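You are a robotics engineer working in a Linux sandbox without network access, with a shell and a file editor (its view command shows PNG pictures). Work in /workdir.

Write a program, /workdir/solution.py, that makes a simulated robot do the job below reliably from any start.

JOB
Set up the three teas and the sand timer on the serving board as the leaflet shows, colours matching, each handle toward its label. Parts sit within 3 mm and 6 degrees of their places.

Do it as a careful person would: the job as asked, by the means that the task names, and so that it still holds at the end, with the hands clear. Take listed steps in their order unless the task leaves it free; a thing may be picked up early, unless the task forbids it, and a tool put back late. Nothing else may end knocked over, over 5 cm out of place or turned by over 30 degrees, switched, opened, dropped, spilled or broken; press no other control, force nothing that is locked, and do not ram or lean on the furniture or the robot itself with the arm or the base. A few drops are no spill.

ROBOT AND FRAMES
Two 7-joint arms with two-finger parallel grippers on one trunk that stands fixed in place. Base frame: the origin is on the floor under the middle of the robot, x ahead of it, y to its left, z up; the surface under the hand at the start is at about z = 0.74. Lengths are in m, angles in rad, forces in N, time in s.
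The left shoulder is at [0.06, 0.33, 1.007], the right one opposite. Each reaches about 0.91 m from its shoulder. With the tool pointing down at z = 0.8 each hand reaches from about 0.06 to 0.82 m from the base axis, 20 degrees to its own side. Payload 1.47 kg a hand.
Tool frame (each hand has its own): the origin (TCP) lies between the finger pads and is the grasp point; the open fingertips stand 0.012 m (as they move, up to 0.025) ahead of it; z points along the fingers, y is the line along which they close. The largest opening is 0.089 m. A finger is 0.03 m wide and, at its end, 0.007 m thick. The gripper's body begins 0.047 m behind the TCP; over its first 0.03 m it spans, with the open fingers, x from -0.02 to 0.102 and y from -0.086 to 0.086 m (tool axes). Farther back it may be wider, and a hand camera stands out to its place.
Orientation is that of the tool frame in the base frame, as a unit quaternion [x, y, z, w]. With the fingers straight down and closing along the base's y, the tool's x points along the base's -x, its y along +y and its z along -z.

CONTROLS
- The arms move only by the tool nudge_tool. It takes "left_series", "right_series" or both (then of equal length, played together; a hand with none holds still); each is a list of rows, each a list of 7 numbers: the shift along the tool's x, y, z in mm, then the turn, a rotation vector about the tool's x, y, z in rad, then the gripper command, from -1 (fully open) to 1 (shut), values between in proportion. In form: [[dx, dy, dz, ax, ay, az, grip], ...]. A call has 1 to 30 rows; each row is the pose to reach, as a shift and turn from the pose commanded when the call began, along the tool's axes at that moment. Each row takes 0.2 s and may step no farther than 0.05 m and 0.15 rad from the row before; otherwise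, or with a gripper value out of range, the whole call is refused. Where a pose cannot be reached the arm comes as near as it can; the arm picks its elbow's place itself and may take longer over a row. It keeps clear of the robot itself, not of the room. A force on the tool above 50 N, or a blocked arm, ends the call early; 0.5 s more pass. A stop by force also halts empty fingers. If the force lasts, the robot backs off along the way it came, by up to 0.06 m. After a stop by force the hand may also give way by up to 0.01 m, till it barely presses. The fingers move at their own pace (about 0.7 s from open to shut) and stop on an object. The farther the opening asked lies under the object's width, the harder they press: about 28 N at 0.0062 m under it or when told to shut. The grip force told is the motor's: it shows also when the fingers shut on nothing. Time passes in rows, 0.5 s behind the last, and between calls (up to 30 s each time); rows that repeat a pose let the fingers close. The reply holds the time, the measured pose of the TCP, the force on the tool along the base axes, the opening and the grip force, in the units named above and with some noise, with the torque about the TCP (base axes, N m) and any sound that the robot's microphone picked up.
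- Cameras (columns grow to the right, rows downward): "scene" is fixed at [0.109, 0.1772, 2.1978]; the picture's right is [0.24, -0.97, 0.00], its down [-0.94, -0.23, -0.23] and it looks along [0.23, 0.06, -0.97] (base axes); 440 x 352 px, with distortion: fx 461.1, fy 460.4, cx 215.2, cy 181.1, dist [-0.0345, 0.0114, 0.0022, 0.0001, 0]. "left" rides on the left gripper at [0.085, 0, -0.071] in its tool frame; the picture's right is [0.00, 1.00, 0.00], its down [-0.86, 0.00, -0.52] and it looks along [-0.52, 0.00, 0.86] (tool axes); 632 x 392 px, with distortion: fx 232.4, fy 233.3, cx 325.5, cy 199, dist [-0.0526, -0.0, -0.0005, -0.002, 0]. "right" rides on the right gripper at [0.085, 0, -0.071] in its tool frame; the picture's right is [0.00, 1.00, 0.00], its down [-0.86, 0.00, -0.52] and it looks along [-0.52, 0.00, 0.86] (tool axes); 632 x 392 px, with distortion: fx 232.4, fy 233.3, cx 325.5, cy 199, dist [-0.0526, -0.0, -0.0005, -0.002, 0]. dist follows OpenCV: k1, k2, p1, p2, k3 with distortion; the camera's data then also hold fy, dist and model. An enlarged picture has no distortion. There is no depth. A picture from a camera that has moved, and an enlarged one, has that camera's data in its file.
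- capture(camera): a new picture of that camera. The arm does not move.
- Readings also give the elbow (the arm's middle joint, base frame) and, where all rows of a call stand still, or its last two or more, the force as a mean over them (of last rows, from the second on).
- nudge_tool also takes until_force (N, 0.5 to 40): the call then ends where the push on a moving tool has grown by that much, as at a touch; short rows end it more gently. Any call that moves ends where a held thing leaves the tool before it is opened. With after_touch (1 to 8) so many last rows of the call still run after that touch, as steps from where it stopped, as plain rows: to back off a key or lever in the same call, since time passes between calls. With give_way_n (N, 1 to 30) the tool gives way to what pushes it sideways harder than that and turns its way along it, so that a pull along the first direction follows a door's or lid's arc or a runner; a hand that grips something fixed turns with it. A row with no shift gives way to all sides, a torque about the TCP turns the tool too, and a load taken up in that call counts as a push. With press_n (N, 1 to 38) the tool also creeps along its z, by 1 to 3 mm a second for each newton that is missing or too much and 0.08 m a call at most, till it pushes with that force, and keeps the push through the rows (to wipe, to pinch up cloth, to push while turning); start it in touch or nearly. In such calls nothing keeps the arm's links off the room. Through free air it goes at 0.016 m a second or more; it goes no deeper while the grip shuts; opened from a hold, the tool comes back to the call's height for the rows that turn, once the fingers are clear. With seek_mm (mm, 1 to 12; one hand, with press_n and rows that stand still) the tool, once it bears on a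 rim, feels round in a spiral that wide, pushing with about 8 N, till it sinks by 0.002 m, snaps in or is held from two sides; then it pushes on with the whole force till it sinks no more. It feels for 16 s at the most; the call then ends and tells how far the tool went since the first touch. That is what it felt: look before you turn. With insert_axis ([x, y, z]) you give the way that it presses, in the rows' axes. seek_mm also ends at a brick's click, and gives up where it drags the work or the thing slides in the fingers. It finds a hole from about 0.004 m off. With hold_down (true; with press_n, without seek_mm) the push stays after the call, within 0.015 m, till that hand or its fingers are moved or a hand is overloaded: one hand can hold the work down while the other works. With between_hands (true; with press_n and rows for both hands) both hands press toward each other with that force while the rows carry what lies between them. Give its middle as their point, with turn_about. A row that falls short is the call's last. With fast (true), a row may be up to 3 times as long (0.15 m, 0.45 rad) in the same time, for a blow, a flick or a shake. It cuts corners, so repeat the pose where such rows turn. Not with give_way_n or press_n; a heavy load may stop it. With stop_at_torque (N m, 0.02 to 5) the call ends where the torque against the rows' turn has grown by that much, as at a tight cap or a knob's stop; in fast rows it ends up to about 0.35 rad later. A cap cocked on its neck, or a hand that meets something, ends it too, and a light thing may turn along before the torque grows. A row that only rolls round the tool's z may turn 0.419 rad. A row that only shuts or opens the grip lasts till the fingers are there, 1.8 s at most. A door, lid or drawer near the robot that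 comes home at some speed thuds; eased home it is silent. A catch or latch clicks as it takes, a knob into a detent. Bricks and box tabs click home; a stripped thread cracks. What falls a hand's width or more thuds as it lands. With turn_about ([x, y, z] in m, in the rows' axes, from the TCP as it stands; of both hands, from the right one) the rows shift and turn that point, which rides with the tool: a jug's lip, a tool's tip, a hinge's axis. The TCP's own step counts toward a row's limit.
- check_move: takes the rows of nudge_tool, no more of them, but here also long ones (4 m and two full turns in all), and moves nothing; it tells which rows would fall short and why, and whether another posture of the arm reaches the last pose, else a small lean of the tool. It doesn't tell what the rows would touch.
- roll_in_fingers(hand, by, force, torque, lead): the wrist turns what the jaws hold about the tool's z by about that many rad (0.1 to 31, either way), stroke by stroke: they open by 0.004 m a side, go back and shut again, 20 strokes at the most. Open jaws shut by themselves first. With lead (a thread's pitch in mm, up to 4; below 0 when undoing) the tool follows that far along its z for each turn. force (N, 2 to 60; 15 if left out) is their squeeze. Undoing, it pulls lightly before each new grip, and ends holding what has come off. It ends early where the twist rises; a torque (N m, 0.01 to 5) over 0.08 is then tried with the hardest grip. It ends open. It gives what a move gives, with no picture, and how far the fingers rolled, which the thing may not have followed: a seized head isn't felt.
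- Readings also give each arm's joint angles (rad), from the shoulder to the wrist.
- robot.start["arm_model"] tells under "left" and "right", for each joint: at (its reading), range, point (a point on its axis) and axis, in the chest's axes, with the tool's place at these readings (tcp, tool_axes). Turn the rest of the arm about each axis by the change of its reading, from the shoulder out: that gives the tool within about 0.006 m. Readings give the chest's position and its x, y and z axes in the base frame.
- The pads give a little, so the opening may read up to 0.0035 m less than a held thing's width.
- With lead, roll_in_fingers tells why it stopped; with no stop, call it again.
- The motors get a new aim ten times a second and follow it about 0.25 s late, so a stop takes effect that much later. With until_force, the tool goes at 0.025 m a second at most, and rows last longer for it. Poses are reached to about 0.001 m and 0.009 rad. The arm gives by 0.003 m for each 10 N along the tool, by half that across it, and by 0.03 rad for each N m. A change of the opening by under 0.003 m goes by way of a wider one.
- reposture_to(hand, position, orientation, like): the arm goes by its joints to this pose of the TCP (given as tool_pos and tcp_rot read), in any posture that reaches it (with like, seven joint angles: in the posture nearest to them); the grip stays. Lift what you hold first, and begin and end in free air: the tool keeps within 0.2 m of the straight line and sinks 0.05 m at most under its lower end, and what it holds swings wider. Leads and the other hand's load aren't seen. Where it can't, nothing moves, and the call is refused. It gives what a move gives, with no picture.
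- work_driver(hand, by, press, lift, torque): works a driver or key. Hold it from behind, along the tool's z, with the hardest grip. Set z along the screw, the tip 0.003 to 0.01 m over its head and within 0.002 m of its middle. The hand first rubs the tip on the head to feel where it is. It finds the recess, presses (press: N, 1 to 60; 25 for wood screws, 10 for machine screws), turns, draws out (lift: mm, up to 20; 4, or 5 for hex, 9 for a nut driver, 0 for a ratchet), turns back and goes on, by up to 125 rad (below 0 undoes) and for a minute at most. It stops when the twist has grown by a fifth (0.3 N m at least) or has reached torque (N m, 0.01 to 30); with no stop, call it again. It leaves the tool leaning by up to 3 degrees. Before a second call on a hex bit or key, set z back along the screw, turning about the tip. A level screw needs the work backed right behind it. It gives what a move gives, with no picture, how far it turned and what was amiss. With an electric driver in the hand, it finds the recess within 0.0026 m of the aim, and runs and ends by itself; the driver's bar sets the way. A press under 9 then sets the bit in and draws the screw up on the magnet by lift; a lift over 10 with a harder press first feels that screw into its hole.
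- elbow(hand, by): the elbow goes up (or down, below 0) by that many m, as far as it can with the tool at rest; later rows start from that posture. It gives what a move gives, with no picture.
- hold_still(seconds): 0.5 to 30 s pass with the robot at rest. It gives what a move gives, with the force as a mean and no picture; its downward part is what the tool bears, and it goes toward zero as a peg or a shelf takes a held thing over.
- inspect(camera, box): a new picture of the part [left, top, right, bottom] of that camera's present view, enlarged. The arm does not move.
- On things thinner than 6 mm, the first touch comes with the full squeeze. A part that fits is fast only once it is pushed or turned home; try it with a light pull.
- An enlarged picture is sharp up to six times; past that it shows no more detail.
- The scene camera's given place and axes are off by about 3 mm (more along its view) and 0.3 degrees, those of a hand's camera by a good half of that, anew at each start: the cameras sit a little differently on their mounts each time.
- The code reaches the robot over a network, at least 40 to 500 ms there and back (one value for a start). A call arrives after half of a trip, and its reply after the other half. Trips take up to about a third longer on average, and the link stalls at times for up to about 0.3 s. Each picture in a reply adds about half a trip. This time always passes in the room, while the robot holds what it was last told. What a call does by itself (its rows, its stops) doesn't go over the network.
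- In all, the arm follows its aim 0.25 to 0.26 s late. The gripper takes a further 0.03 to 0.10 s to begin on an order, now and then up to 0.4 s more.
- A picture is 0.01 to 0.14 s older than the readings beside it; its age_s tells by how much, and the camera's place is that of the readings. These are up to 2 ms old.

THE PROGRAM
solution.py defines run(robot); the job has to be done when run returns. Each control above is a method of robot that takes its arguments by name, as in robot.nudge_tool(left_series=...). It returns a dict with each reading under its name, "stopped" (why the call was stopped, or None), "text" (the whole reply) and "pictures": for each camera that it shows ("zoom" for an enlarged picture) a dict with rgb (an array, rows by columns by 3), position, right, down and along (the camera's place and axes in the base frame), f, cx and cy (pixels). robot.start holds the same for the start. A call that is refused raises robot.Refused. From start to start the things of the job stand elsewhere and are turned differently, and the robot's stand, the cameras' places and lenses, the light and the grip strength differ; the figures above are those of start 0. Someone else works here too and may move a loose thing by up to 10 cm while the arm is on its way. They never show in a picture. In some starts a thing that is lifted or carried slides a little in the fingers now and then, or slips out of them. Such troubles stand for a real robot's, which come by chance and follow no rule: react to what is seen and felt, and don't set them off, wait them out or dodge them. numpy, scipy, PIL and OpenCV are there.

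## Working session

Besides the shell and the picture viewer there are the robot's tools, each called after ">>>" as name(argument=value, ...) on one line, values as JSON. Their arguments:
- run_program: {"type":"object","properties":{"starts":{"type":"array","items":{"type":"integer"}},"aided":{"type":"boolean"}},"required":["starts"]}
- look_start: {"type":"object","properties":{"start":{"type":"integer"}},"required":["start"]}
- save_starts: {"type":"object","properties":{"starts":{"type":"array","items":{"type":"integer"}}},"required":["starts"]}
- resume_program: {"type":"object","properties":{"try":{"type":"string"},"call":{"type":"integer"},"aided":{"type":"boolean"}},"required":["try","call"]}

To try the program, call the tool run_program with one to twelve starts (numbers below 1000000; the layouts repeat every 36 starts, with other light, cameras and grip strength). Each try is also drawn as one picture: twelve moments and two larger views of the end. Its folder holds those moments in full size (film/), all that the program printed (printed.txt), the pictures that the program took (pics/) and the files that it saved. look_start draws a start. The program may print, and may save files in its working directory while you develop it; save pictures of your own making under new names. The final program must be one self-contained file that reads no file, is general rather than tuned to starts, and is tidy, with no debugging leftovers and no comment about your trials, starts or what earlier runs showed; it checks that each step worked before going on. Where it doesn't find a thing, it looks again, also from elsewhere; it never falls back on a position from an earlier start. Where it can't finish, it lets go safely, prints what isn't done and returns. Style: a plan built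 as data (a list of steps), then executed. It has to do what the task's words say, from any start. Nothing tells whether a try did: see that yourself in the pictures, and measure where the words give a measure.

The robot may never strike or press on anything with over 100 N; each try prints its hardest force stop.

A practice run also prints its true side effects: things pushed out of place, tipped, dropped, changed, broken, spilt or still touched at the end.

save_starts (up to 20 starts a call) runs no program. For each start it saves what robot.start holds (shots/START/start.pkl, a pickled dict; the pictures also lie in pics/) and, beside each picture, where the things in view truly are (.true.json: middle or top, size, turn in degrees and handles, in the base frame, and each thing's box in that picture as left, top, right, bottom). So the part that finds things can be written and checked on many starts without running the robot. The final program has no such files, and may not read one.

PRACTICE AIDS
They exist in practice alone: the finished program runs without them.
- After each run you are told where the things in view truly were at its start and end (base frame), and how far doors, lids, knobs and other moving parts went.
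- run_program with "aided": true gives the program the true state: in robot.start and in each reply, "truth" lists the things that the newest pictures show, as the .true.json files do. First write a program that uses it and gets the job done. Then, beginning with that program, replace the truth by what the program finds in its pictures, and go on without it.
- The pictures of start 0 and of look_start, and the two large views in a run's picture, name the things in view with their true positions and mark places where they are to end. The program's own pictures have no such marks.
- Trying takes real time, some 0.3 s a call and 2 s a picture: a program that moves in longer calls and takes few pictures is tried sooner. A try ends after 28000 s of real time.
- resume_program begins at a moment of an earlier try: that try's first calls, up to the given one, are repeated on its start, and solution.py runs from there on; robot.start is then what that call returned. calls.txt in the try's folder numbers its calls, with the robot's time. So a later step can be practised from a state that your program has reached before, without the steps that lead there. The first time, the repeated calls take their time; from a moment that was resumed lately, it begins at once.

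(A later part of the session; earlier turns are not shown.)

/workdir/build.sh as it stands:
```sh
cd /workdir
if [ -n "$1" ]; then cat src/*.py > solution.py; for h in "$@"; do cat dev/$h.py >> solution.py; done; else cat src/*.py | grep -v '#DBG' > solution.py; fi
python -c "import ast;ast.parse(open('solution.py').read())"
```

```bash
cd /workdir; cat src/50*.py; cat dev/hook.py
```

```text
# ---------------------------------------------------------------- the arms

TOUCH = 3


class Setback(Exception):
    """Something did not go as planned; the step may be tried again."""


def shake(pose, other):
    """The distance and the angle between two poses."""
    between = inverse(pose) @ other
    return norm(between[:3, 3]), norm(turn_of(between))


def blend(pose, other, share):
    between = inverse(pose) @ other
    return pose @ frame(share * between[:3, 3], share * turn_of(between))


def eased(path, pace):
    """Poses, one for each row, that run along the path at up to that pace, starting and ending gently."""
    lengths = [max(distance / pace, angle / 0.13, 1e-6) for distance, angle in map(shake, path, path[1:])]
    marks = np.r_[0, np.cumsum(lengths)]
    time = np.linspace(0, 1, int(1.5 * marks[-1]) + 3)[1:]
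    places = np.interp(marks[-1] * time ** 2 * (3 - 2 * time), marks, np.arange(len(path)))
    pieces = np.minimum(places.astype(int), len(path) - 2)
    return [blend(path[piece], path[piece + 1], place - piece) for piece, place in zip(pieces, places)]


class Arm:
    """One arm with its gripper and camera. aim is the pose last commanded, pose the one measured."""

    def __init__(self, robot, side):
        self.robot, self.side = robot, side
        self.read(robot.start)
        self.aim, self.grip, self.camera = self.pose, -1.0, Camera()
        self.lens = View(robot.start["pictures"][side], Camera(), self.opening)
        self.part = self.hold = None

    def read(self, reply):
        turn = Rotation.from_quat(reply[f"{self.side}_tcp_rot"]).as_rotvec()
        self.pose, self.opening = frame(reply[f"{self.side}_tool_pos"], turn), reply[f"{self.side}_width"]
        self.joints = reply[f"{self.side}_joint angles"]
        self.reply = reply  #DBG

    @property
    def load(self):
        """The held part, where it is now."""
        return self.part.at(self.pose @ self.hold)

    @property
    def lost_load(self):
        return self.opening < GRIPS[self.part.kind].width - 8 * MM

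    @property
    def skin(self):
        """Points all over the hand and what it holds, in the tool frame."""
        hand = hand_skin(round(self.opening, 2))
        return np.vstack([hand, apply(self.hold, self.part.shape.skin[::30])]) if self.part else hand

    def series(self, poses):
        steps = [inverse(self.aim) @ pose for pose in poses]
        return {f"{self.side}_series": [[*map(float, np.r_[step[:3, 3] / MM, turn_of(step)]), self.grip]
                                        for step in steps]}

    def can_follow(self, path):
        reply = self.robot.check_move(**self.series(path))
        if f"{self.side} hand would fall short" in reply: debug('SHORT', reply['text'][:400])  #DBG
        return f"{self.side} hand would fall short" not in reply

    def follow(self, path, pace=0.04, **stop):
        """Moves through the poses; tells whether it got to the end without being stopped."""
        poses = eased([self.aim, *path], pace)
        for chunk in np.array_split(poses, -(-len(poses) // 30)):
            reply = self.robot.nudge_tool(**self.series(chunk), **stop)
            self.read(reply)
            distance, angle = shake(self.pose, chunk[-1])
            if reply["stopped"] or distance > 8 * MM or angle > 3 * DEG:
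                if not stop or 'as asked' not in str(reply['stopped']): debug('STOP', reply['stopped'], distance, angle, reply[f'{self.side}_joint angles'], reply['text'][:300])  #DBG
                self.aim = self.pose
                return False
            self.aim = blend(chunk[-1], self.pose, 0.2)
        return True

    def move(self, *path, pace=0.04, **stop):
        if not self.follow(path, pace, **stop):
            raise Setback(f"the {self.side} arm was stopped on its way")

    def sink_to(self, goal, point):
        """Comes down on a pose in small steps, steering a point that rides with the tool onto its plumb line."""
        self.move(shifted(goal, EZ * 8 * MM), pace=5 * MM, until_force=TOUCH)
        for height in np.array([8, 6, 4, 2]) * MM:
            here, there = apply(self.pose, point), apply(shifted(goal, EZ * height), point)
            error = np.r_[there - here, turn_of(goal @ inverse(self.pose))]
            debug('      settle', error[:3] / MM, error[3:] / DEG, level=2)  #DBG
            if not self.follow([shifted(displaced(self.aim, 0.5 * error, here), -EZ * 2 * MM)], until_force=TOUCH):
                break

    def set_opening(self, opening):
        self.grip = float(np.clip(1 - 2 * opening / MAX_OPENING, -1, 1))
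        self.read(self.robot.nudge_tool(**self.series([self.aim] * 3)))

    def reposture(self, goal):
        """Goes to a pose in the plain posture: the elbow up, in the upright plane through the wrist."""
        _, bearing, _, twist, _ = polar(goal, self.side)
        sign = np.sign(SHOULDERS[self.side][1])
        _, lean, swing, elbow, _, wrist, _ = self.joints
        like = [-sign * bearing, lean * np.cos(swing), 0, elbow, 0, abs(wrist), sign * twist]
        orientation = Rotation.from_rotvec(turn_of(goal)).as_quat()
        try:
            self.read(self.robot.reposture_to(hand=self.side, position=goal[:3, 3].tolist(),
                                              orientation=orientation.tolist(), like=[*map(float, like)]))
        except self.robot.Refused as refusal:
            raise Setback(f"the {self.side} arm can't change its posture") from refusal
        self.aim = blend(goal, self.pose, 0.5)

    def cruise(self, route):
        """Follows a route through free air, in legs between which the elbow's drift is taken back."""
        change = np.abs(polar(route[-1], self.side) - polar(self.aim, self.side))
        for leg in np.array_split(route, int((change / (0.25, 0.8, 1, 0.8, 0.6)).max()) + 1):
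            if not self.can_follow(leg[::-3][::-1]):
                raise Setback(f"the {self.side} arm can't follow its route")
            self.move(*leg)
            if abs(self.joints[2]) > 18 * DEG:
                self.reposture(self.aim)

    def look(self, points=None):
        """A picture: the whole view, or the part of it that holds the points, enlarged."""
        if points is None:
            picture = self.robot.capture(camera=self.side)["pictures"][self.side]
        else:
            pixels = self.lens.project(apply(self.lens.hand @ inverse(self.pose), points)).clip(0, self.lens.size)
            low, high = pixels.min(axis=0), pixels.max(axis=0)
            size = np.clip(((high - low + 16) / self.lens.size).max(), 1 / 5, 1) * self.lens.size
            corner = np.clip((low + high - size) / 2, 0, self.lens.size - size)
            box = np.r_[corner, corner + size].astype(int).tolist()
            picture = self.robot.inspect(camera=self.side, box=box)["pictures"]["zoom"]
        view = View(picture, self.camera, self.opening)
        self.camera.compare(view.given, self.pose)
        self.pose = view.hand
        return view


import pickle, time, traceback, builtins
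np.set_printoptions(suppress=True, linewidth=200, precision=2)
LOG, LINES, STATE = [], [], {'calls': 0, 'truth': None, 'clock': 0}
def fmt(a):
    if isinstance(a, np.ndarray) and a.size <= 3 and np.abs(a).max() < 1 and np.abs(a).max() > .7: return np.array2string(a, precision=3)
    return str(a)
def debug(*a, level=1):
    LINES.append('%s[c%d p%d t%.0f] ' % (' ' if level > 1 else '', STATE['calls'], len(LOG), STATE['clock']) + ' '.join(map(fmt, a)))
def print(*a):
    builtins.print('[c%d p%d]' % (STATE['calls'], len(LOG)), *a); debug('PRINT', *a)
NAMES = {'holder': 'glass holder', 'glass': 'tea glass', 'timer': 'sand timer', 'board': 'serving board'}
def note_truth(tag, part):
    T = STATE['truth']
    if not T: return
    T = T['things'] if isinstance(T, dict) else T
    name = NAMES.get(part.kind) or f"{part.colour} strainer" + (' lid' if part.kind == 'lid' else '')
    c = apply(part.pose, [0, -.0153 * (part.kind == 'holder'), part.shape.height / 2])
    T = [t for t in T if t['name'] == name]
    if T:
        t = min(T, key=lambda t: norm(t['centre'] - c))
        debug('      truth', tag, 'est-true', (c - t['centre']) / MM, 'tilt', t['tilt'], 'yaw %.1f' % (wrap(yaw_of(part.pose) - t['yaw'] * DEG) / DEG) if part.kind == 'holder' else '')
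class Spy:
    def __init__(s, robot): s.robot = robot; s.start = robot.start; s.Refused = robot.Refused; s.last = robot.start
    def __getattr__(s, name):
        def call(**kw):
            r = getattr(s.robot, name)(**kw); STATE['calls'] += 1
            if 'clock' in r: STATE['clock'] = r['clock']
            if 'left_tool_pos' in r: s.last = r
            if r.get('pictures'):
                STATE['truth'] = r.get('truth'); pic = dict(list(r['pictures'].values())[0]); pic.pop('rgb')
                LOG.append(dict(cam=kw.get('camera'), call=STATE['calls'], pic=pic, truth=r.get('truth'), r={k: v for k, v in s.last.items() if k.startswith(('left', 'right'))},
                                things=[(t.kind, t.pose.copy(), t.colour) for t in STATE['table'].things if t] if 'table' in STATE else [],
                                load=[(a.part.kind, a.pose @ a.hold, a.part.colour) for a in STATE['table'].arms.values() if a.part] if 'table' in STATE else []))
            for k in ('sound', 'sounds'):
                if r.get(k): debug('SOUND', r[k])
            if name == 'nudge_tool' and any(w in r['text'] for w in ('thud', 'left the', 'slip', 'click', 'crack')): debug('TEXT', [l for l in r['text'].split('\n') if not l.startswith(('left_', 'right_', 'clock', 'chest'))])
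            return r
        return call
_init = Table.__init__
def _spy_init(self, robot): _init(self, robot); STATE['table'] = self
Table.__init__ = _spy_init
_run = run
def run(robot):
    t0 = time.process_time()
    try: _run(Spy(robot))
    except Exception: print(traceback.format_exc()[-400:]); debug(traceback.format_exc())
    finally:
        debug('cpu', time.process_time() - t0)
        open('debug.txt', 'w').write('\n'.join(LINES) + '\n')
        pickle.dump(dict(log=LOG, mounts={s: a.camera.mount for s, a in STATE['table'].arms.items()}), open('log.pkl', 'wb'))
```

```bash
cd /workdir; cat src/60*.py
```

```text
# ---------------------------------------------------------------- the job

@dataclass(frozen=True)
class Fit:
    """How a kind of part sits on the kind below it: the heights, over that one's foot, of its own foot
    when it is home and when it is about to enter, and how far off the middle it may be aimed."""
    below: str
    home: float
    mouth: float
    play: float = 0.0


FITS = {"holder": Fit("board", BOARD_FLOOR, 19 * MM), "timer": Fit("board", BOARD_FLOOR, 20.5 * MM),
        "glass": Fit("holder", 16 * MM, 64 * MM, 0.6 * MM), "strainer": Fit("glass", 53 * MM, 98 * MM, 0.7 * MM),
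        "lid": Fit("strainer", 52 * MM, 59 * MM, 0.2 * MM)}
RINGS = np.vstack([TEA_RINGS, TIMER_RING])
PARTS = [("holder", None)] * 3 + [("glass", None)] * 3 + [("timer", None)] + \
    list(itertools.product(("strainer", "lid"), COLOURS))
LOOKOUT_Z = 1.24
LOOKOUTS = {"left": [(0.46, 0.3), (0.76, 0.3), (0.73, 0.58), (0.46, 0.6)],
            "right": [(0.46, -0.3), (0.76, -0.3), (0.72, -0.02), (0.46, 0.0)]}
OTHER_ANGLES = [(0.0, 0.0), (0.07, 0.12), (-0.07, -0.1)]
PARKING = {"left": (0.36, 0.58), "right": (0.36, -0.58)}
NUDGES = np.array([(0, 0), (0, 0), (0.9, 0), (-0.9, 0), (0, 0.9), (0, -0.9), (1.8, 0), (-1.8, 0)]) * MM
MOST_OFFSET, MOST_TURN = 2.6 * MM, 3 * DEG
ATTEMPTS = 6


@dataclass(frozen=True)
class Step:
    """One part goes to its seat on one ring of the board."""
    kind: str
    ring: int
    colour: str | None = None

    def __str__(self):
        return f"{self.colour or ''} {self.kind} on ring {self.ring + 1}".strip()


def lookout(side, x, y):
    """The tool's pose from which its camera looks down on the table from high over that point, or near it."""
    hand = attitude(0, 15 * DEG)
    return from_polar(side, *polar(shifted(hand, np.array([x, y, LOOKOUT_Z]) - apply(hand, CAMERA_AT)), side))


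def around(point, radius, high=0.0):
    return np.vstack([circle(radius, z, 12)[:, :3] for z in (0, high)]) + point


class Table:
    """What is known of the things on the table, and the arms that look at them and move them."""

    def __init__(self, robot):
        self.arms = {side: Arm(robot, side) for side in SHOULDERS}
        self.things, self.seated = [], {}
        self.board = self.outline = self.labels = self.working = None

    def others(self, *things):
        return [thing for thing in self.things if thing not in things]

    def loose(self):
        return [thing for thing in self.others(*self.seated.values()) if thing.kind in GRIPS]

    def missing(self):
        """The kind and colour of each part that is neither known to be on the table nor in a hand."""
        known = self.things + [arm.part for arm in self.arms.values() if arm.part]
        return list((Counter(PARTS) - Counter((thing.kind, thing.colour) for thing in known)).elements())

    def support(self, step):
        below = FITS[step.kind].below
        return self.board if below == "board" else self.seated[below, step.ring]

    def place(self, step):
        """The step's part as it should sit when the job is done."""
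        height, below = 0.0, step.kind
        while below != "board":
            height, below = height + FITS[below].home, FITS[below].below
        return Thing(step.kind, self.board.pose @ frame((*RINGS[step.ring], height)), step.colour)

    def goal(self, step):
        """The step's part as near to its place as the part below it allows."""
        place, support, fitting = self.place(step), self.support(step), FITS[step.kind]
        astray = (apply(support.pose, EZ * fitting.mouth) - place.foot) * (1, 1, 0) * (support is not self.board)
        return place.at(shifted(place.pose, unit(astray) * max(norm(astray) - fitting.play, 0)))

    # Moving about

    def use(self, side):
        """The arm on that side, with the other one out of its way."""
        if self.working not in (None, side):
            self.park()
        self.working = side
        return self.arms[side]

    def park(self):
        self.travel(self.arms[self.working], lookout(self.working, *PARKING[self.working]))

    def hover(self, arm, hand):
        """The pose straight above a tool pose from which the arm may move sideways."""
        return shifted(hand, EZ * hover_rise(hand[None], arm.side, arm.skin, Terrain(self.things))[0])

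    def near_hover(self, arm, hand):
        """A hovering pose within reach, above a tool pose or drawn in from it."""
        for _ in range(3):
            hand = from_polar(arm.side, *polar(self.hover(arm, hand), arm.side))
        return hand

    def rise(self, arm):
        arm.move(self.hover(arm, arm.aim), pace=0.02)

    def travel(self, arm, goal):
        """Moves over the things to a hovering pose."""
        route = plan_route(arm.side, arm.aim, goal, arm.skin, Terrain(self.things))
        if not route:
            raise Setback(f"the {arm.side} arm finds no way")
        arm.cruise(route)

    def straighten(self, arm):
        """Takes an arm high up and then, in its plain posture, to its parking place."""
        distance, bearing, height, twist, tilt = polar(arm.aim, arm.side)
        arm.follow([from_polar(arm.side, distance, bearing, z, twist, tilt) for z in np.linspace(height, 1.15, 6)])
        arm.reposture(lookout(arm.side, *PARKING[arm.side]))

    # Looking

    def survey(self):
        """Looks over the whole table, finds the things and corrects the cameras' mounts on them."""
        for arm in self.arms.values():
            self.straighten(arm)
        for shift in OTHER_ANGLES:
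            views = self.overview("left", shift) + self.overview("right", shift)
            chart = Chart(views, TABLE_AREA)
            self.things = [find_board(chart), find_leaflet(chart)]
            if all(self.things):
                break
            self.things = []
        else:
            raise Setback("the board and the leaflet are not both to be seen")
        self.board = self.things[0]
        self.things += find_parts(chart, PARTS, self.things)
        debug('found', len(self.things))  #DBG
        self.seek_everywhere(OTHER_ANGLES[1:])
        landmarks = [thing for thing in self.things if thing.kind in ("strainer", "lid", "glass")]
        close = self.circle_round("right", landmarks) + self.circle_round("left", landmarks)
        for _ in range(2):
            calibrate([arm.camera for arm in self.arms.values()], views + close, landmarks, self.things)
        for thing in self.others(*landmarks):
            thing.pose = fit(best_views(views, thing), thing, on_plane(5 * MM), self.others(thing))[0].pose
        for arm in self.arms.values(): debug('mount', arm.camera.mount[:3, 3] / MM, turn_of(arm.camera.mount) / DEG)  #DBG
        self.labels = label_colours(best_views(views, self.board), self.board)
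        points = np.vstack([apply(thing.pose, thing.shape.skin[::50]) for thing in self.things])
        self.outline = cv2.convexHull(points[:, :2].astype(np.float32))

    def overview(self, side, shift):
        arm, views = self.use(side), []
        for x, y in np.add(LOOKOUTS[side], shift):
            self.travel(arm, lookout(side, x, y))
            views.append(arm.look(around((x + 0.14, y, TABLE_Z), 0.31)))
        return views

    def circle_round(self, side, parts):
        """Close pictures from all sides of a part in easy reach, at best of a strainer, whose rim is sharpest."""
        def drawback(part):
            return 5 * (polar(part.pose, side)[0] - 0.52) ** 2 + (0 if part.kind == "strainer" else 0.1)

        arm, views = self.use(side), []
        for part in sorted(parts, key=drawback)[:3]:
            bearing, sightings = polar(part.pose, side)[1], 0
            for twist, aside in ((-120, 0), (0, 0.11), (0, -0.11), (120, 0)):
                hand = self.near_hover(arm, shifted(attitude(bearing + twist * DEG, 0), part.top) @ frame(EY * aside))
                if strain_of(hand, side) < LAST_RESORT:
                    self.travel(arm, hand)
                    views.append(arm.look(around(part.foot, part.shape.radius + 0.01, part.shape.height)))
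                    sightings += sighting(views[-1], part, self.things) is not None
            if sightings >= 3:
                break
        return views

    def screens(self, arm, thing):
        """The things that may hide a thing from an arm's camera."""
        return self.others(thing) + ([arm.load] if arm.part else [])

    def share_seen(self, arm, view, thing):
        return Outline(view, thing, self.screens(arm, thing)).share

    def move_board(self, pose):
        """Notes a new pose for the board, and for what sits on it."""
        change = pose @ inverse(self.board.pose)
        for thing in [self.board, *self.seated.values()]:
            thing.pose = change @ thing.pose

    def remeasure(self, arm, view, thing):
        """Updates a thing's pose from a picture; tells whether it still shows about there."""
        screens = self.screens(arm, thing)
        fitted, score = fit([view], thing, on_plane(4 * MM) + [swivel(EZ, DEG)] * (thing is self.board), screens)
        debug('     ', thing, 'moved', (fitted.foot - thing.foot)[:2] / MM, 'score %.2f share %.2f' % (score, self.share_seen(arm, view, thing)), level=1 if score < .5 else 2)  #DBG
        if score < LEAST_MATCH:
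            return False
        if thing is self.board:
            self.move_board(fitted.pose)
        else:
            thing.pose = fitted.pose
        return True

    def review(self, arm, point):
        """Checks that the loose parts round a point still stand where they stood, and seeks those that don't."""
        view = arm.look()
        moved = [part for part in self.loose() if norm((part.foot - point)[:2]) < 0.22
                 and self.share_seen(arm, view, part) > 0.7 and not self.remeasure(arm, view, part)]
        if moved:
            self.things = self.others(*moved)
            self.seek(arm, moved[0].foot)
            raise Setback(f"the {moved[0]} is not where it was")

    def look_down(self, arm, point, radius):
        """A chart of the table round a point, from two pictures taken high above it."""
        views = []
        for aside in (-0.06, 0.06):
            self.travel(arm, lookout(arm.side, max(point[0] - 0.08, 0.4), point[1] + aside))
            views.append(arm.look(around((*point[:2], TABLE_Z), radius)))
        return Chart(views, point[:2] + [[-radius], [radius]])

    def seek(self, arm, point):
        """Looks for the missing parts round a point."""
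        found = find_parts(self.look_down(arm, point, 0.2), self.missing(), self.things)
        debug('   seek', self.missing(), point, [f.foot for f in found])  #DBG
        self.things += found

    def seek_everywhere(self, shifts):
        """Looks over the whole table, from other angles each time, as long as parts are missing."""
        for shift in shifts:
            if self.missing():
                debug('   seek everywhere', self.missing())  #DBG
                views = self.overview("left", shift) + self.overview("right", shift)
                self.things += find_parts(Chart(views, TABLE_AREA), self.missing(), self.things)

    def seek_board(self, arm):
        """Finds the board anew, and forgets the seated parts that no longer show on it."""
        chart = self.look_down(arm, self.board.foot, 0.32)
        board = find_board(chart)
        if board:
            self.move_board(board.pose)
        for key, part in reversed(list(self.seated.items())):
            covered = any(shares_axis(other, part) and other.foot[2] > part.foot[2] for other in self.things)
            if not covered and fit(chart.views, part, on_plane(4 * MM), self.others(part))[1] < LEAST_MATCH:
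                self.things.remove(self.seated.pop(key))
        debug('   seek board', board and board.foot, self.missing())  #DBG

    # Taking and setting down

    def take(self, transfer):
        """Picks a part up and lifts it clear."""
        arm, part, grip = self.use(transfer.side), transfer.part, GRIPS[transfer.part.kind]
        arm.set_opening(grip.approach)
        self.travel(arm, self.hover(arm, part.pose @ transfer.grasp))
        self.review(arm, part.foot)
        over = grip.high - grip.low + 12 * MM
        arm.move(shifted(part.pose @ transfer.grasp, EZ * over), pace=0.01, until_force=2 * TOUCH)
        view = arm.look(apply(part.pose, part.shape.skin[::20]))
        if not self.remeasure(arm, view, part):
            self.things.remove(part)
            self.rise(arm)
            self.seek(arm, part.foot)
            raise Setback(f"the {part} is not under the hand")
        hand = part.pose @ transfer.grasp
        part.pose = with_handle(view, part).pose
        note_truth('pre-grasp', part)  #DBG
        arm.move(shifted(hand, EZ * (over - 6 * MM)), hand, pace=5 * MM, until_force=2 * TOUCH)
        arm.set_opening(0)
        debug('   gripped', arm.opening, 'pose err', (arm.pose - hand)[:3, 3] / MM)  #DBG
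        if abs(arm.opening - grip.width) > 4 * MM:
            raise Setback(f"the fingers missed the {part}")
        arm.part, arm.hold = part, inverse(arm.pose) @ part.pose
        arm.hold[1, 3] = 0
        self.things.remove(part)
        self.rise(arm)
        self.check_load(arm)
        return arm

    def check_load(self, arm, also=np.zeros((0, 3))):
        """Measures how the part hangs in the fingers, from a picture that also shows some other points."""
        if arm.lost_load:
            raise Setback(f"the {arm.part} slipped out of the fingers")
        view = arm.look(np.vstack([also, apply(arm.load.pose, arm.part.shape.skin[::20])]))
        load, score = fit_load(view, arm.load)
        debug('   in hand w', arm.opening, apply(inverse(frame(arm.load.foot, EZ * azimuth_of(arm.pose))), load.foot) / MM, 'pitch %.1f' % (turn_of(load.pose @ inverse(arm.load.pose)) @ arm.pose[:3, 1] / DEG), '%.2f' % score)  #DBG
        if score > 0.3:
            arm.hold = inverse(arm.pose) @ with_handle(view, load).pose
        note_truth('in hand', arm.load)  #DBG
        return view

    def stance(self, arm, goal, any_yaw):
        """The turn about its axis with which the held part is best set down at the goal."""
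        turns = np.array([upright((0, 0, 0), yaw) for yaw in (AZIMUTHS if any_yaw else [0])])
        costs = stance_costs(goal.pose @ turns @ inverse(arm.hold), arm.side, goal, self.things)
        if not np.isfinite(costs.min()):
            raise Setback(f"the {arm.side} arm can't reach the place of the {goal}")
        return turns[np.argmin(costs)]

    def lower(self, arm, pose, entry):
        """Lowers the held part from that height onto a pose, by touch; tells how far above it the part stopped."""
        arm.sink_to(shifted(pose @ inverse(arm.hold), EZ * entry), arm.hold[:3, 3])
        debug('   entry err', (arm.load.foot - pose[:3, 3]) / MM)  #DBG
        start = arm.aim
        if entry < 15 * MM or arm.follow([shifted(start, EZ * (5 * MM - entry))], pace=4 * MM, until_force=TOUCH):
            arm.follow([shifted(start, EZ * (-entry - 4 * MM))], pace=1.5 * MM, until_force=TOUCH)
        debug('   touch', (arm.load.foot - pose[:3, 3]) / MM, arm.reply['stopped'] and 'stop')  #DBG
        if arm.lost_load:
            raise Setback(f"the {arm.part} slipped out of the fingers")
        return arm.load.foot[2] - pose[2, 3]

    def let_go(self, arm, height):
        """Opens the fingers round the part, whose foot rests at that height, and rises off it."""
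        part, grip = arm.part, GRIPS[arm.part.kind]
        part.pose = upright((*arm.load.foot[:2], height), yaw_of(arm.load.pose))
        arm.set_opening(grip.release)
        arm.part = None
        self.things.append(part)
        arm.move(shifted(arm.aim, EZ * (grip.high - grip.low + 15 * MM)), pace=8 * MM)
        return part

    def put_aside(self, arm, goal, any_yaw):
        """Sets the held part down on a free spot of the table."""
        pose = goal.pose @ self.stance(arm, goal, any_yaw)
        self.travel(arm, self.hover(arm, pose @ inverse(arm.hold)))
        self.review(arm, goal.foot)
        self.check_load(arm)
        if self.lower(arm, pose, 10 * MM) > 4 * MM:
            raise Setback(f"something is under the {goal}")
        self.let_go(arm, TABLE_Z)
        self.rise(arm)

    def find_seat(self, arm, step, turn):
        """Brings the held part over its seat, after a look at the seat from the side."""
        support = self.support(step)
        hand = self.goal(step).pose @ turn @ inverse(arm.hold)
        aside = hand[:3, 1] * 0.07 * np.sign(hand[:3, 1] @ (arm.pose - hand)[:3, 3])
        for _ in range(2):
            self.travel(arm, self.near_hover(arm, shifted(hand, aside)))
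            view = arm.look(around(self.goal(step).foot, 0.11))
            if self.remeasure(arm, view, self.board) and self.remeasure(arm, view, support):
                return self.travel(arm, self.hover(arm, self.goal(step).pose @ turn @ inverse(arm.hold)))
            aside = -aside
        self.seek_board(arm)
        raise Setback(f"the {support} is not where it was")

    def seat(self, arm, step):
        """Sets the held part on its seat and looks whether it sits right."""
        support, entry = self.support(step), FITS[step.kind].mouth - FITS[step.kind].home
        turn = self.stance(arm, self.goal(step), step.kind != "holder")
        self.find_seat(arm, step, turn)
        for nudge in NUDGES:
            goal = self.goal(step)
            arm.move(shifted(goal.pose @ turn @ inverse(arm.hold), EZ * (entry + 18 * MM)), pace=0.015)
            view = self.check_load(arm, around(goal.foot + EZ * entry, 0.04))
            seen = self.share_seen(arm, view, support) > (0.1 if support is self.board else 0.3)
            if seen and not self.remeasure(arm, view, support):
                raise Setback(f"the {support} is not where it was")
            pose = shifted(self.goal(step).pose @ turn, attitude(azimuth_of(arm.pose), 0)[:3, :2] @ nudge)
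            if self.lower(arm, pose, entry + 1.5 * MM) < 2.5 * MM:
                break
        else:
            raise Setback(f"the {arm.part} does not go in")
        part = self.let_go(arm, pose[2, 3])
        right = self.sits_right(arm, step, part)
        self.rise(arm)
        if not right:
            raise Setback(f"the {part} does not sit right")
        self.seated[step.kind, step.ring] = part

    def sits_right(self, arm, step, part):
        """Whether a new picture shows the part at the step's place, a holder with its handle toward the label."""
        view, place = arm.look(around(part.foot, part.shape.radius + 0.03, part.shape.height)), self.place(step)
        seen = self.remeasure(arm, view, part)
        part.pose = with_handle(view, part).pose
        turn = abs(wrap(yaw_of(part.pose) - yaw_of(place.pose))) if part.kind == "holder" else 0
        debug('   seated', seen, 'vs ring', (part.foot - place.foot) / MM, 'turn %.1f' % (turn / DEG))  #DBG
        note_truth('seated', part)  #DBG
        return seen and norm(part.foot - place.foot) < MOST_OFFSET and turn < MOST_TURN

    # Steps

    def choose(self, step):
        """The transfer that serves the step best; equal parts are shared out among the rings that still need one."""
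        if (step.kind, step.colour) in self.missing():
            self.seek_everywhere(OTHER_ANGLES)
        parts = [part for part in self.loose() if (part.kind, part.colour) == (step.kind, step.colour)]
        parts = [part for part in parts if shares_axis(part, self.place(step))] or parts
        if not parts:
            raise Setback(f"no {step.kind} is to be seen")
        steps = [step] + [Step(step.kind, ring) for ring in range(3)
                          if ring != step.ring and (step.kind, ring) not in self.seated][:len(parts) - 1]
        transfers = [[cheapest(plan_transfer(side, part, self.place(each), self.things) for side in self.arms)
                      for part in parts] for each in steps]
        costs = np.minimum([[transfer.cost for transfer in row] for row in transfers], 2 * RELAY_COST)
        return transfers[0][linear_sum_assignment(costs)[1][0]]

    def perform(self, step):
        """Brings the step's part to its seat, by way of a free spot on the table where that is easier."""
        transfer = self.choose(step)
        if transfer.cost > RELAY_COST + 0.3:
            relay = plan_relay(transfer.part, transfer.goal, self.things, self.outline)
            if relay.cost < transfer.cost:
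                debug('relay', step, relay.side, 'cost %.1f' % relay.cost, 'tilt %.0f' % (tilt_of(relay.grasp) / DEG), relay.part.foot, relay.goal.foot)  #DBG
                self.put_aside(self.take(relay), relay.goal, step.kind != "holder")
                transfer = cheapest(plan_transfer(side, relay.part, transfer.goal, self.things) for side in self.arms)
        if not np.isfinite(transfer.cost):
            raise Setback(f"the {transfer.part} is out of reach")
        debug(step, transfer.side, 'cost %.1f' % transfer.cost, 'tilt %.0f' % (tilt_of(transfer.grasp) / DEG), transfer.part.foot)  #DBG
        self.seat(self.take(transfer), step)

    def recover(self, attempt):
        """Brings the working arm back to a safe state: empty-handed and above everything."""
        arm = self.arms[self.working]
        arm.set_opening(0 if arm.part else min(arm.opening + 10 * MM, MAX_OPENING))
        if arm.part and arm.lost_load:
            point, arm.part = arm.load.foot, None
            self.rise(arm)
            self.seek(arm, point)
        elif arm.part:
            self.rise(arm)
            spots = free_spots(self.things, self.outline, [SHOULDERS[arm.side]])
            self.put_aside(arm, arm.part.at(upright(spots[attempt % len(spots)])), True)
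        else:
            self.rise(arm)


def with_handle(view, part):
    """A holder turned a little, to where the picture clearly shows its handle; any other part as it is."""
    if part.kind == "holder":
        turned, score = fit_handle([view], part, span=20 * DEG)
        debug('      handle %.1f %.2f' % (wrap(yaw_of(turned.pose) - yaw_of(part.pose)) / DEG, score))  #DBG
        if score > 0.33:
            return turned
    return part


def make_plan(table):
    """The leaflet's steps: holders, glasses, strainers, lids, then the timer."""
    teas = [Step(kind, ring, colour if kind in COLOURED_RIM else None)
            for kind in ("holder", "glass", "strainer", "lid") for ring, colour in enumerate(table.labels)]
    return teas + [Step("timer", 3)]


def execute(table, plan):
    """Works through the plan, trying a step again after a setback; returns the steps that are not done."""
    setbacks = Counter()
    while (left := [step for step in plan if (step.kind, step.ring) not in table.seated]) \
            and setbacks[left[0]] < ATTEMPTS:
        try:
            table.perform(left[0])
        except Setback as setback:
            print(f"{left[0]}: {setback}")
            setbacks[left[0]] += 1
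            for attempt in range(4):
                try:
                    table.recover(attempt)
                    break
                except Setback as further:
                    print(f"{left[0]}: {further}")
            else:
                break
    return left


def run(robot):
    table = Table(robot)
    table.survey()
    for step in execute(table, make_plan(table)):
        print("not done:", step)
    table.park()
```

```bash
cd /workdir; sh build.sh hook; ls dev
```

```text
base.py
bundle.py
cal.py
collect.py
common.py
elb.py
geo.py
geo2.py
grid.py
grid2.py
hand.py
hfit.py
hook.py
rims.py
rims2.py
sheet.py
show.py
slides.py
t1.py
t10.py
t11.py
t12.py
t13.py
t14.py
t15.py
t16.py
t17.py
t18.py
t2.py
t3.py
t4.py
t5.py
t6.py
t6b.py
t7.py
t8.py
t9.py
```

>>> run_program(starts=[4,13,33,9], aided=true)

```text
start 4: the program ran to its end; ended at 749 s after 504 calls; force stops 0; side effects: none; picture: runs/015_start4/film.png
truly, at the start (base frame, m): serving board middle [0.604, 0.219, 0.75], turned -89.0 degrees; glass holder middle [0.797, 0.523, 0.772], turned 171.0 degrees; tea glass middle [0.64, 0.509, 0.789], turned -48.0 degrees; black strainer middle [0.451, -0.106, 0.769], turned 29.0 degrees; black strainer lid middle [0.405, 0.41, 0.753], turned 66.0 degrees; glass holder middle [0.501, 0.545, 0.772], turned -162.0 degrees; tea glass middle [0.683, -0.049, 0.789], turned -114.0 degrees; green strainer middle [0.599, 0.686, 0.769], turned -112.0 degrees; green strainer lid middle [0.739, 0.258, 0.753], turned 78.0 degrees; glass holder middle [0.584, -0.265, 0.772], turned -178.0 degrees; tea glass middle [0.434, -0.234, 0.789], turned 8.0 degrees; pink strainer middle [0.589, -0.065, 0.769], turned 113.0 degrees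; pink strainer lid middle [0.463, 0.194, 0.753], turned -59.0 degrees; sand timer middle [0.428, 0.27, 0.778], turned -142.0 degrees
truly, at the end (base frame, m): serving board middle [0.604, 0.219, 0.75], turned -89.0 degrees; glass holder middle [0.604, 0.345, 0.784], turned -89.0 degrees; tea glass middle [0.621, 0.249, 0.817], turned -108.0 degrees; black strainer middle [0.621, 0.344, 0.85], turned 79.0 degrees; black strainer lid middle [0.62, 0.343, 0.886], turned 57.0 degrees; glass holder middle [0.605, 0.249, 0.784], turned -89.0 degrees; tea glass middle [0.62, 0.344, 0.817], turned -83.0 degrees; green strainer middle [0.621, 0.248, 0.85], turned -171.0 degrees; green strainer lid middle [0.621, 0.249, 0.886], turned 79.0 degrees; glass holder middle [0.606, 0.154, 0.784], turned -91.0 degrees; tea glass middle [0.621, 0.154, 0.817], turned 19.0 degrees; pink strainer middle [0.621, 0.155, 0.85], turned 124.0 degrees; pink strainer lid middle [0.621, 0.155, 0.886], turned -59.0 degrees; sand timer middle [0.622, 0.075, 0.79], turned 159.0 degrees

start 13: the program ran to its end; ended at 1190 s after 662 calls; force stops 0; side effects: none; picture: runs/015_start13/film.png
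truly, at the start (base frame, m): serving board middle [0.557, 0.111, 0.75], turned -83.0 degrees; glass holder middle [0.474, 0.382, 0.772], turned 178.0 degrees; tea glass middle [0.689, 0.496, 0.789], turned 33.0 degrees; black strainer middle [0.348, -0.25, 0.769], turned -78.0 degrees; black strainer lid middle [0.406, 0.159, 0.753], turned -86.0 degrees; glass holder middle [0.499, 0.541, 0.772], turned -25.0 degrees; tea glass middle [0.687, -0.313, 0.789], turned -119.0 degrees; green strainer middle [0.338, 0.386, 0.769], turned -119.0 degrees; green strainer lid middle [0.321, 0.04, 0.753], turned -145.0 degrees; glass holder middle [0.666, -0.185, 0.772], turned -143.0 degrees; tea glass middle [0.44, -0.131, 0.789], turned 109.0 degrees; pink strainer middle [0.506, -0.271, 0.769], turned -159.0 degrees; pink strainer lid middle [0.342, 0.263, 0.753], turned -112.0 degrees; sand timer middle [0.419, -0.398, 0.778], turned 109.0 degrees; tea leaflet middle [0.783, 0.171, 0.873], turned -96.0 degrees
truly, at the end (base frame, m): serving board middle [0.557, 0.111, 0.75], turned -83.0 degrees; glass holder middle [0.554, 0.14, 0.784], turned -83.0 degrees; tea glass middle [0.57, 0.141, 0.817], turned 0.0 degrees; black strainer middle [0.559, 0.237, 0.85], turned -30.0 degrees; black strainer lid middle [0.56, 0.237, 0.886], turned -70.0 degrees; glass holder middle [0.544, 0.235, 0.784], turned -83.0 degrees; tea glass middle [0.581, 0.048, 0.817], turned -73.0 degrees; green strainer middle [0.569, 0.143, 0.85], turned -153.0 degrees; green strainer lid middle [0.57, 0.142, 0.886], turned -119.0 degrees; glass holder middle [0.565, 0.047, 0.784], turned -84.0 degrees; tea glass middle [0.559, 0.237, 0.817], turned 146.0 degrees; pink strainer middle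 [0.581, 0.048, 0.85], turned -132.0 degrees; pink strainer lid middle [0.58, 0.048, 0.886], turned -136.0 degrees; sand timer middle [0.588, -0.029, 0.79], turned 66.0 degrees
[c292 p50] glass on ring 2: the glass does not sit right
[c322 p56] glass on ring 2: the glass does not sit right
[c457 p80] green strainer on ring 2: the green strainer does not sit right

start 33: the program ran to its end; ended at 890 s after 599 calls; force stops 0; side effects: none; picture: runs/015_start33/film.png
truly, at the start (base frame, m): serving board middle [0.716, 0.286, 0.75], turned -91.0 degrees; glass holder middle [0.83, 0.634, 0.772], turned 114.0 degrees; tea glass middle [0.663, 0.556, 0.789], turned -83.0 degrees; black strainer middle [0.715, -0.171, 0.769], turned -98.0 degrees; black strainer lid middle [0.443, 0.5, 0.753], turned 126.0 degrees; glass holder middle [0.526, 0.637, 0.772], turned 34.0 degrees; tea glass middle [0.467, -0.138, 0.789], turned -113.0 degrees; green strainer middle [0.922, 0.491, 0.769], turned -135.0 degrees; green strainer lid middle [0.577, 0.382, 0.753], turned 156.0 degrees; glass holder middle [0.825, -0.082, 0.772], turned -77.0 degrees; tea glass middle [0.689, 0.034, 0.789], turned -33.0 degrees; pink strainer middle [0.511, 0.117, 0.769], turned -72.0 degrees; pink strainer lid middle [0.493, 0.244, 0.753], turned -5.0 degrees; sand timer middle [0.576, -0.06, 0.778], turned 15.0 degrees
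truly, at the end (base frame, m): serving board middle [0.716, 0.286, 0.75], turned -91.0 degrees; glass holder middle [0.717, 0.316, 0.784], turned -92.0 degrees; tea glass middle [0.737, 0.41, 0.817], turned -94.0 degrees; black strainer middle [0.736, 0.409, 0.85], turned -79.0 degrees; black strainer lid middle [0.736, 0.41, 0.886], turned 114.0 degrees; glass holder middle [0.716, 0.22, 0.784], turned -92.0 degrees; tea glass middle [0.733, 0.315, 0.817], turned -35.0 degrees; green strainer middle [0.734, 0.316, 0.85], turned -166.0 degrees; green strainer lid middle [0.734, 0.317, 0.886], turned 144.0 degrees; glass holder middle [0.72, 0.411, 0.784], turned -91.0 degrees; tea glass middle [0.732, 0.22, 0.817], turned 26.0 degrees; pink strainer middle [0.733, 0.22, 0.85], turned -75.0 degrees; pink strainer lid middle [0.732, 0.22, 0.886], turned -6.0 degrees; sand timer middle [0.729, 0.142, 0.79], turned 94.0 degrees
[c534 p98] pink lid on ring 3: the pink lid does not sit right

start 9: the program ran to its end; ended at 909 s after 547 calls; force stops 0; side effects: none; picture: runs/015_start9/film.png
truly, at the start (base frame, m): serving board middle [0.596, 0.201, 0.75], turned -81.0 degrees; glass holder middle [0.435, 0.22, 0.772], turned 173.0 degrees; tea glass middle [0.435, 0.584, 0.789], turned -157.0 degrees; black strainer middle [0.316, 0.043, 0.769], turned 84.0 degrees; black strainer lid middle [0.507, 0.436, 0.753], turned -3.0 degrees; glass holder middle [0.829, 0.593, 0.772], turned 21.0 degrees; tea glass middle [0.487, -0.221, 0.789], turned 152.0 degrees; green strainer middle [0.676, 0.658, 0.769], turned 80.0 degrees; green strainer lid middle [0.421, 0.07, 0.753], turned 36.0 degrees; glass holder middle [0.717, -0.062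, 0.772], turned 58.0 degrees; tea glass middle [0.569, -0.085, 0.789], turned 0.0 degrees; pink strainer middle [0.349, -0.133, 0.769], turned -55.0 degrees; pink strainer lid middle [0.333, 0.127, 0.753], turned 93.0 degrees; sand timer middle [0.352, 0.304, 0.778], turned 163.0 degrees; tea leaflet middle [0.84, 0.274, 0.873], turned -84.0 degrees
truly, at the end (base frame, m): serving board middle [0.596, 0.201, 0.75], turned -81.0 degrees; glass holder middle [0.578, 0.324, 0.784], turned -81.0 degrees; tea glass middle [0.623, 0.139, 0.817], turned 142.0 degrees; black strainer middle [0.592, 0.327, 0.85], turned 134.0 degrees; black strainer lid middle [0.592, 0.327, 0.886], turned -14.0 degrees; glass holder middle [0.592, 0.23, 0.784], turned -81.0 degrees; tea glass middle [0.593, 0.327, 0.817], turned -158.0 degrees; green strainer middle [0.608, 0.233, 0.85], turned 39.0 degrees; green strainer lid middle [0.608, 0.234, 0.886], turned 66.0 degrees; glass holder middle [0.607, 0.137, 0.784], turned -81.0 degrees; tea glass middle [0.608, 0.233, 0.817], turned 10.0 degrees; pink strainer middle [0.624, 0.139, 0.85], turned -10.0 degrees; pink strainer lid middle [0.624, 0.139, 0.886], turned 113.0 degrees; sand timer middle [0.635, 0.062, 0.79], turned 112.0 degrees
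```

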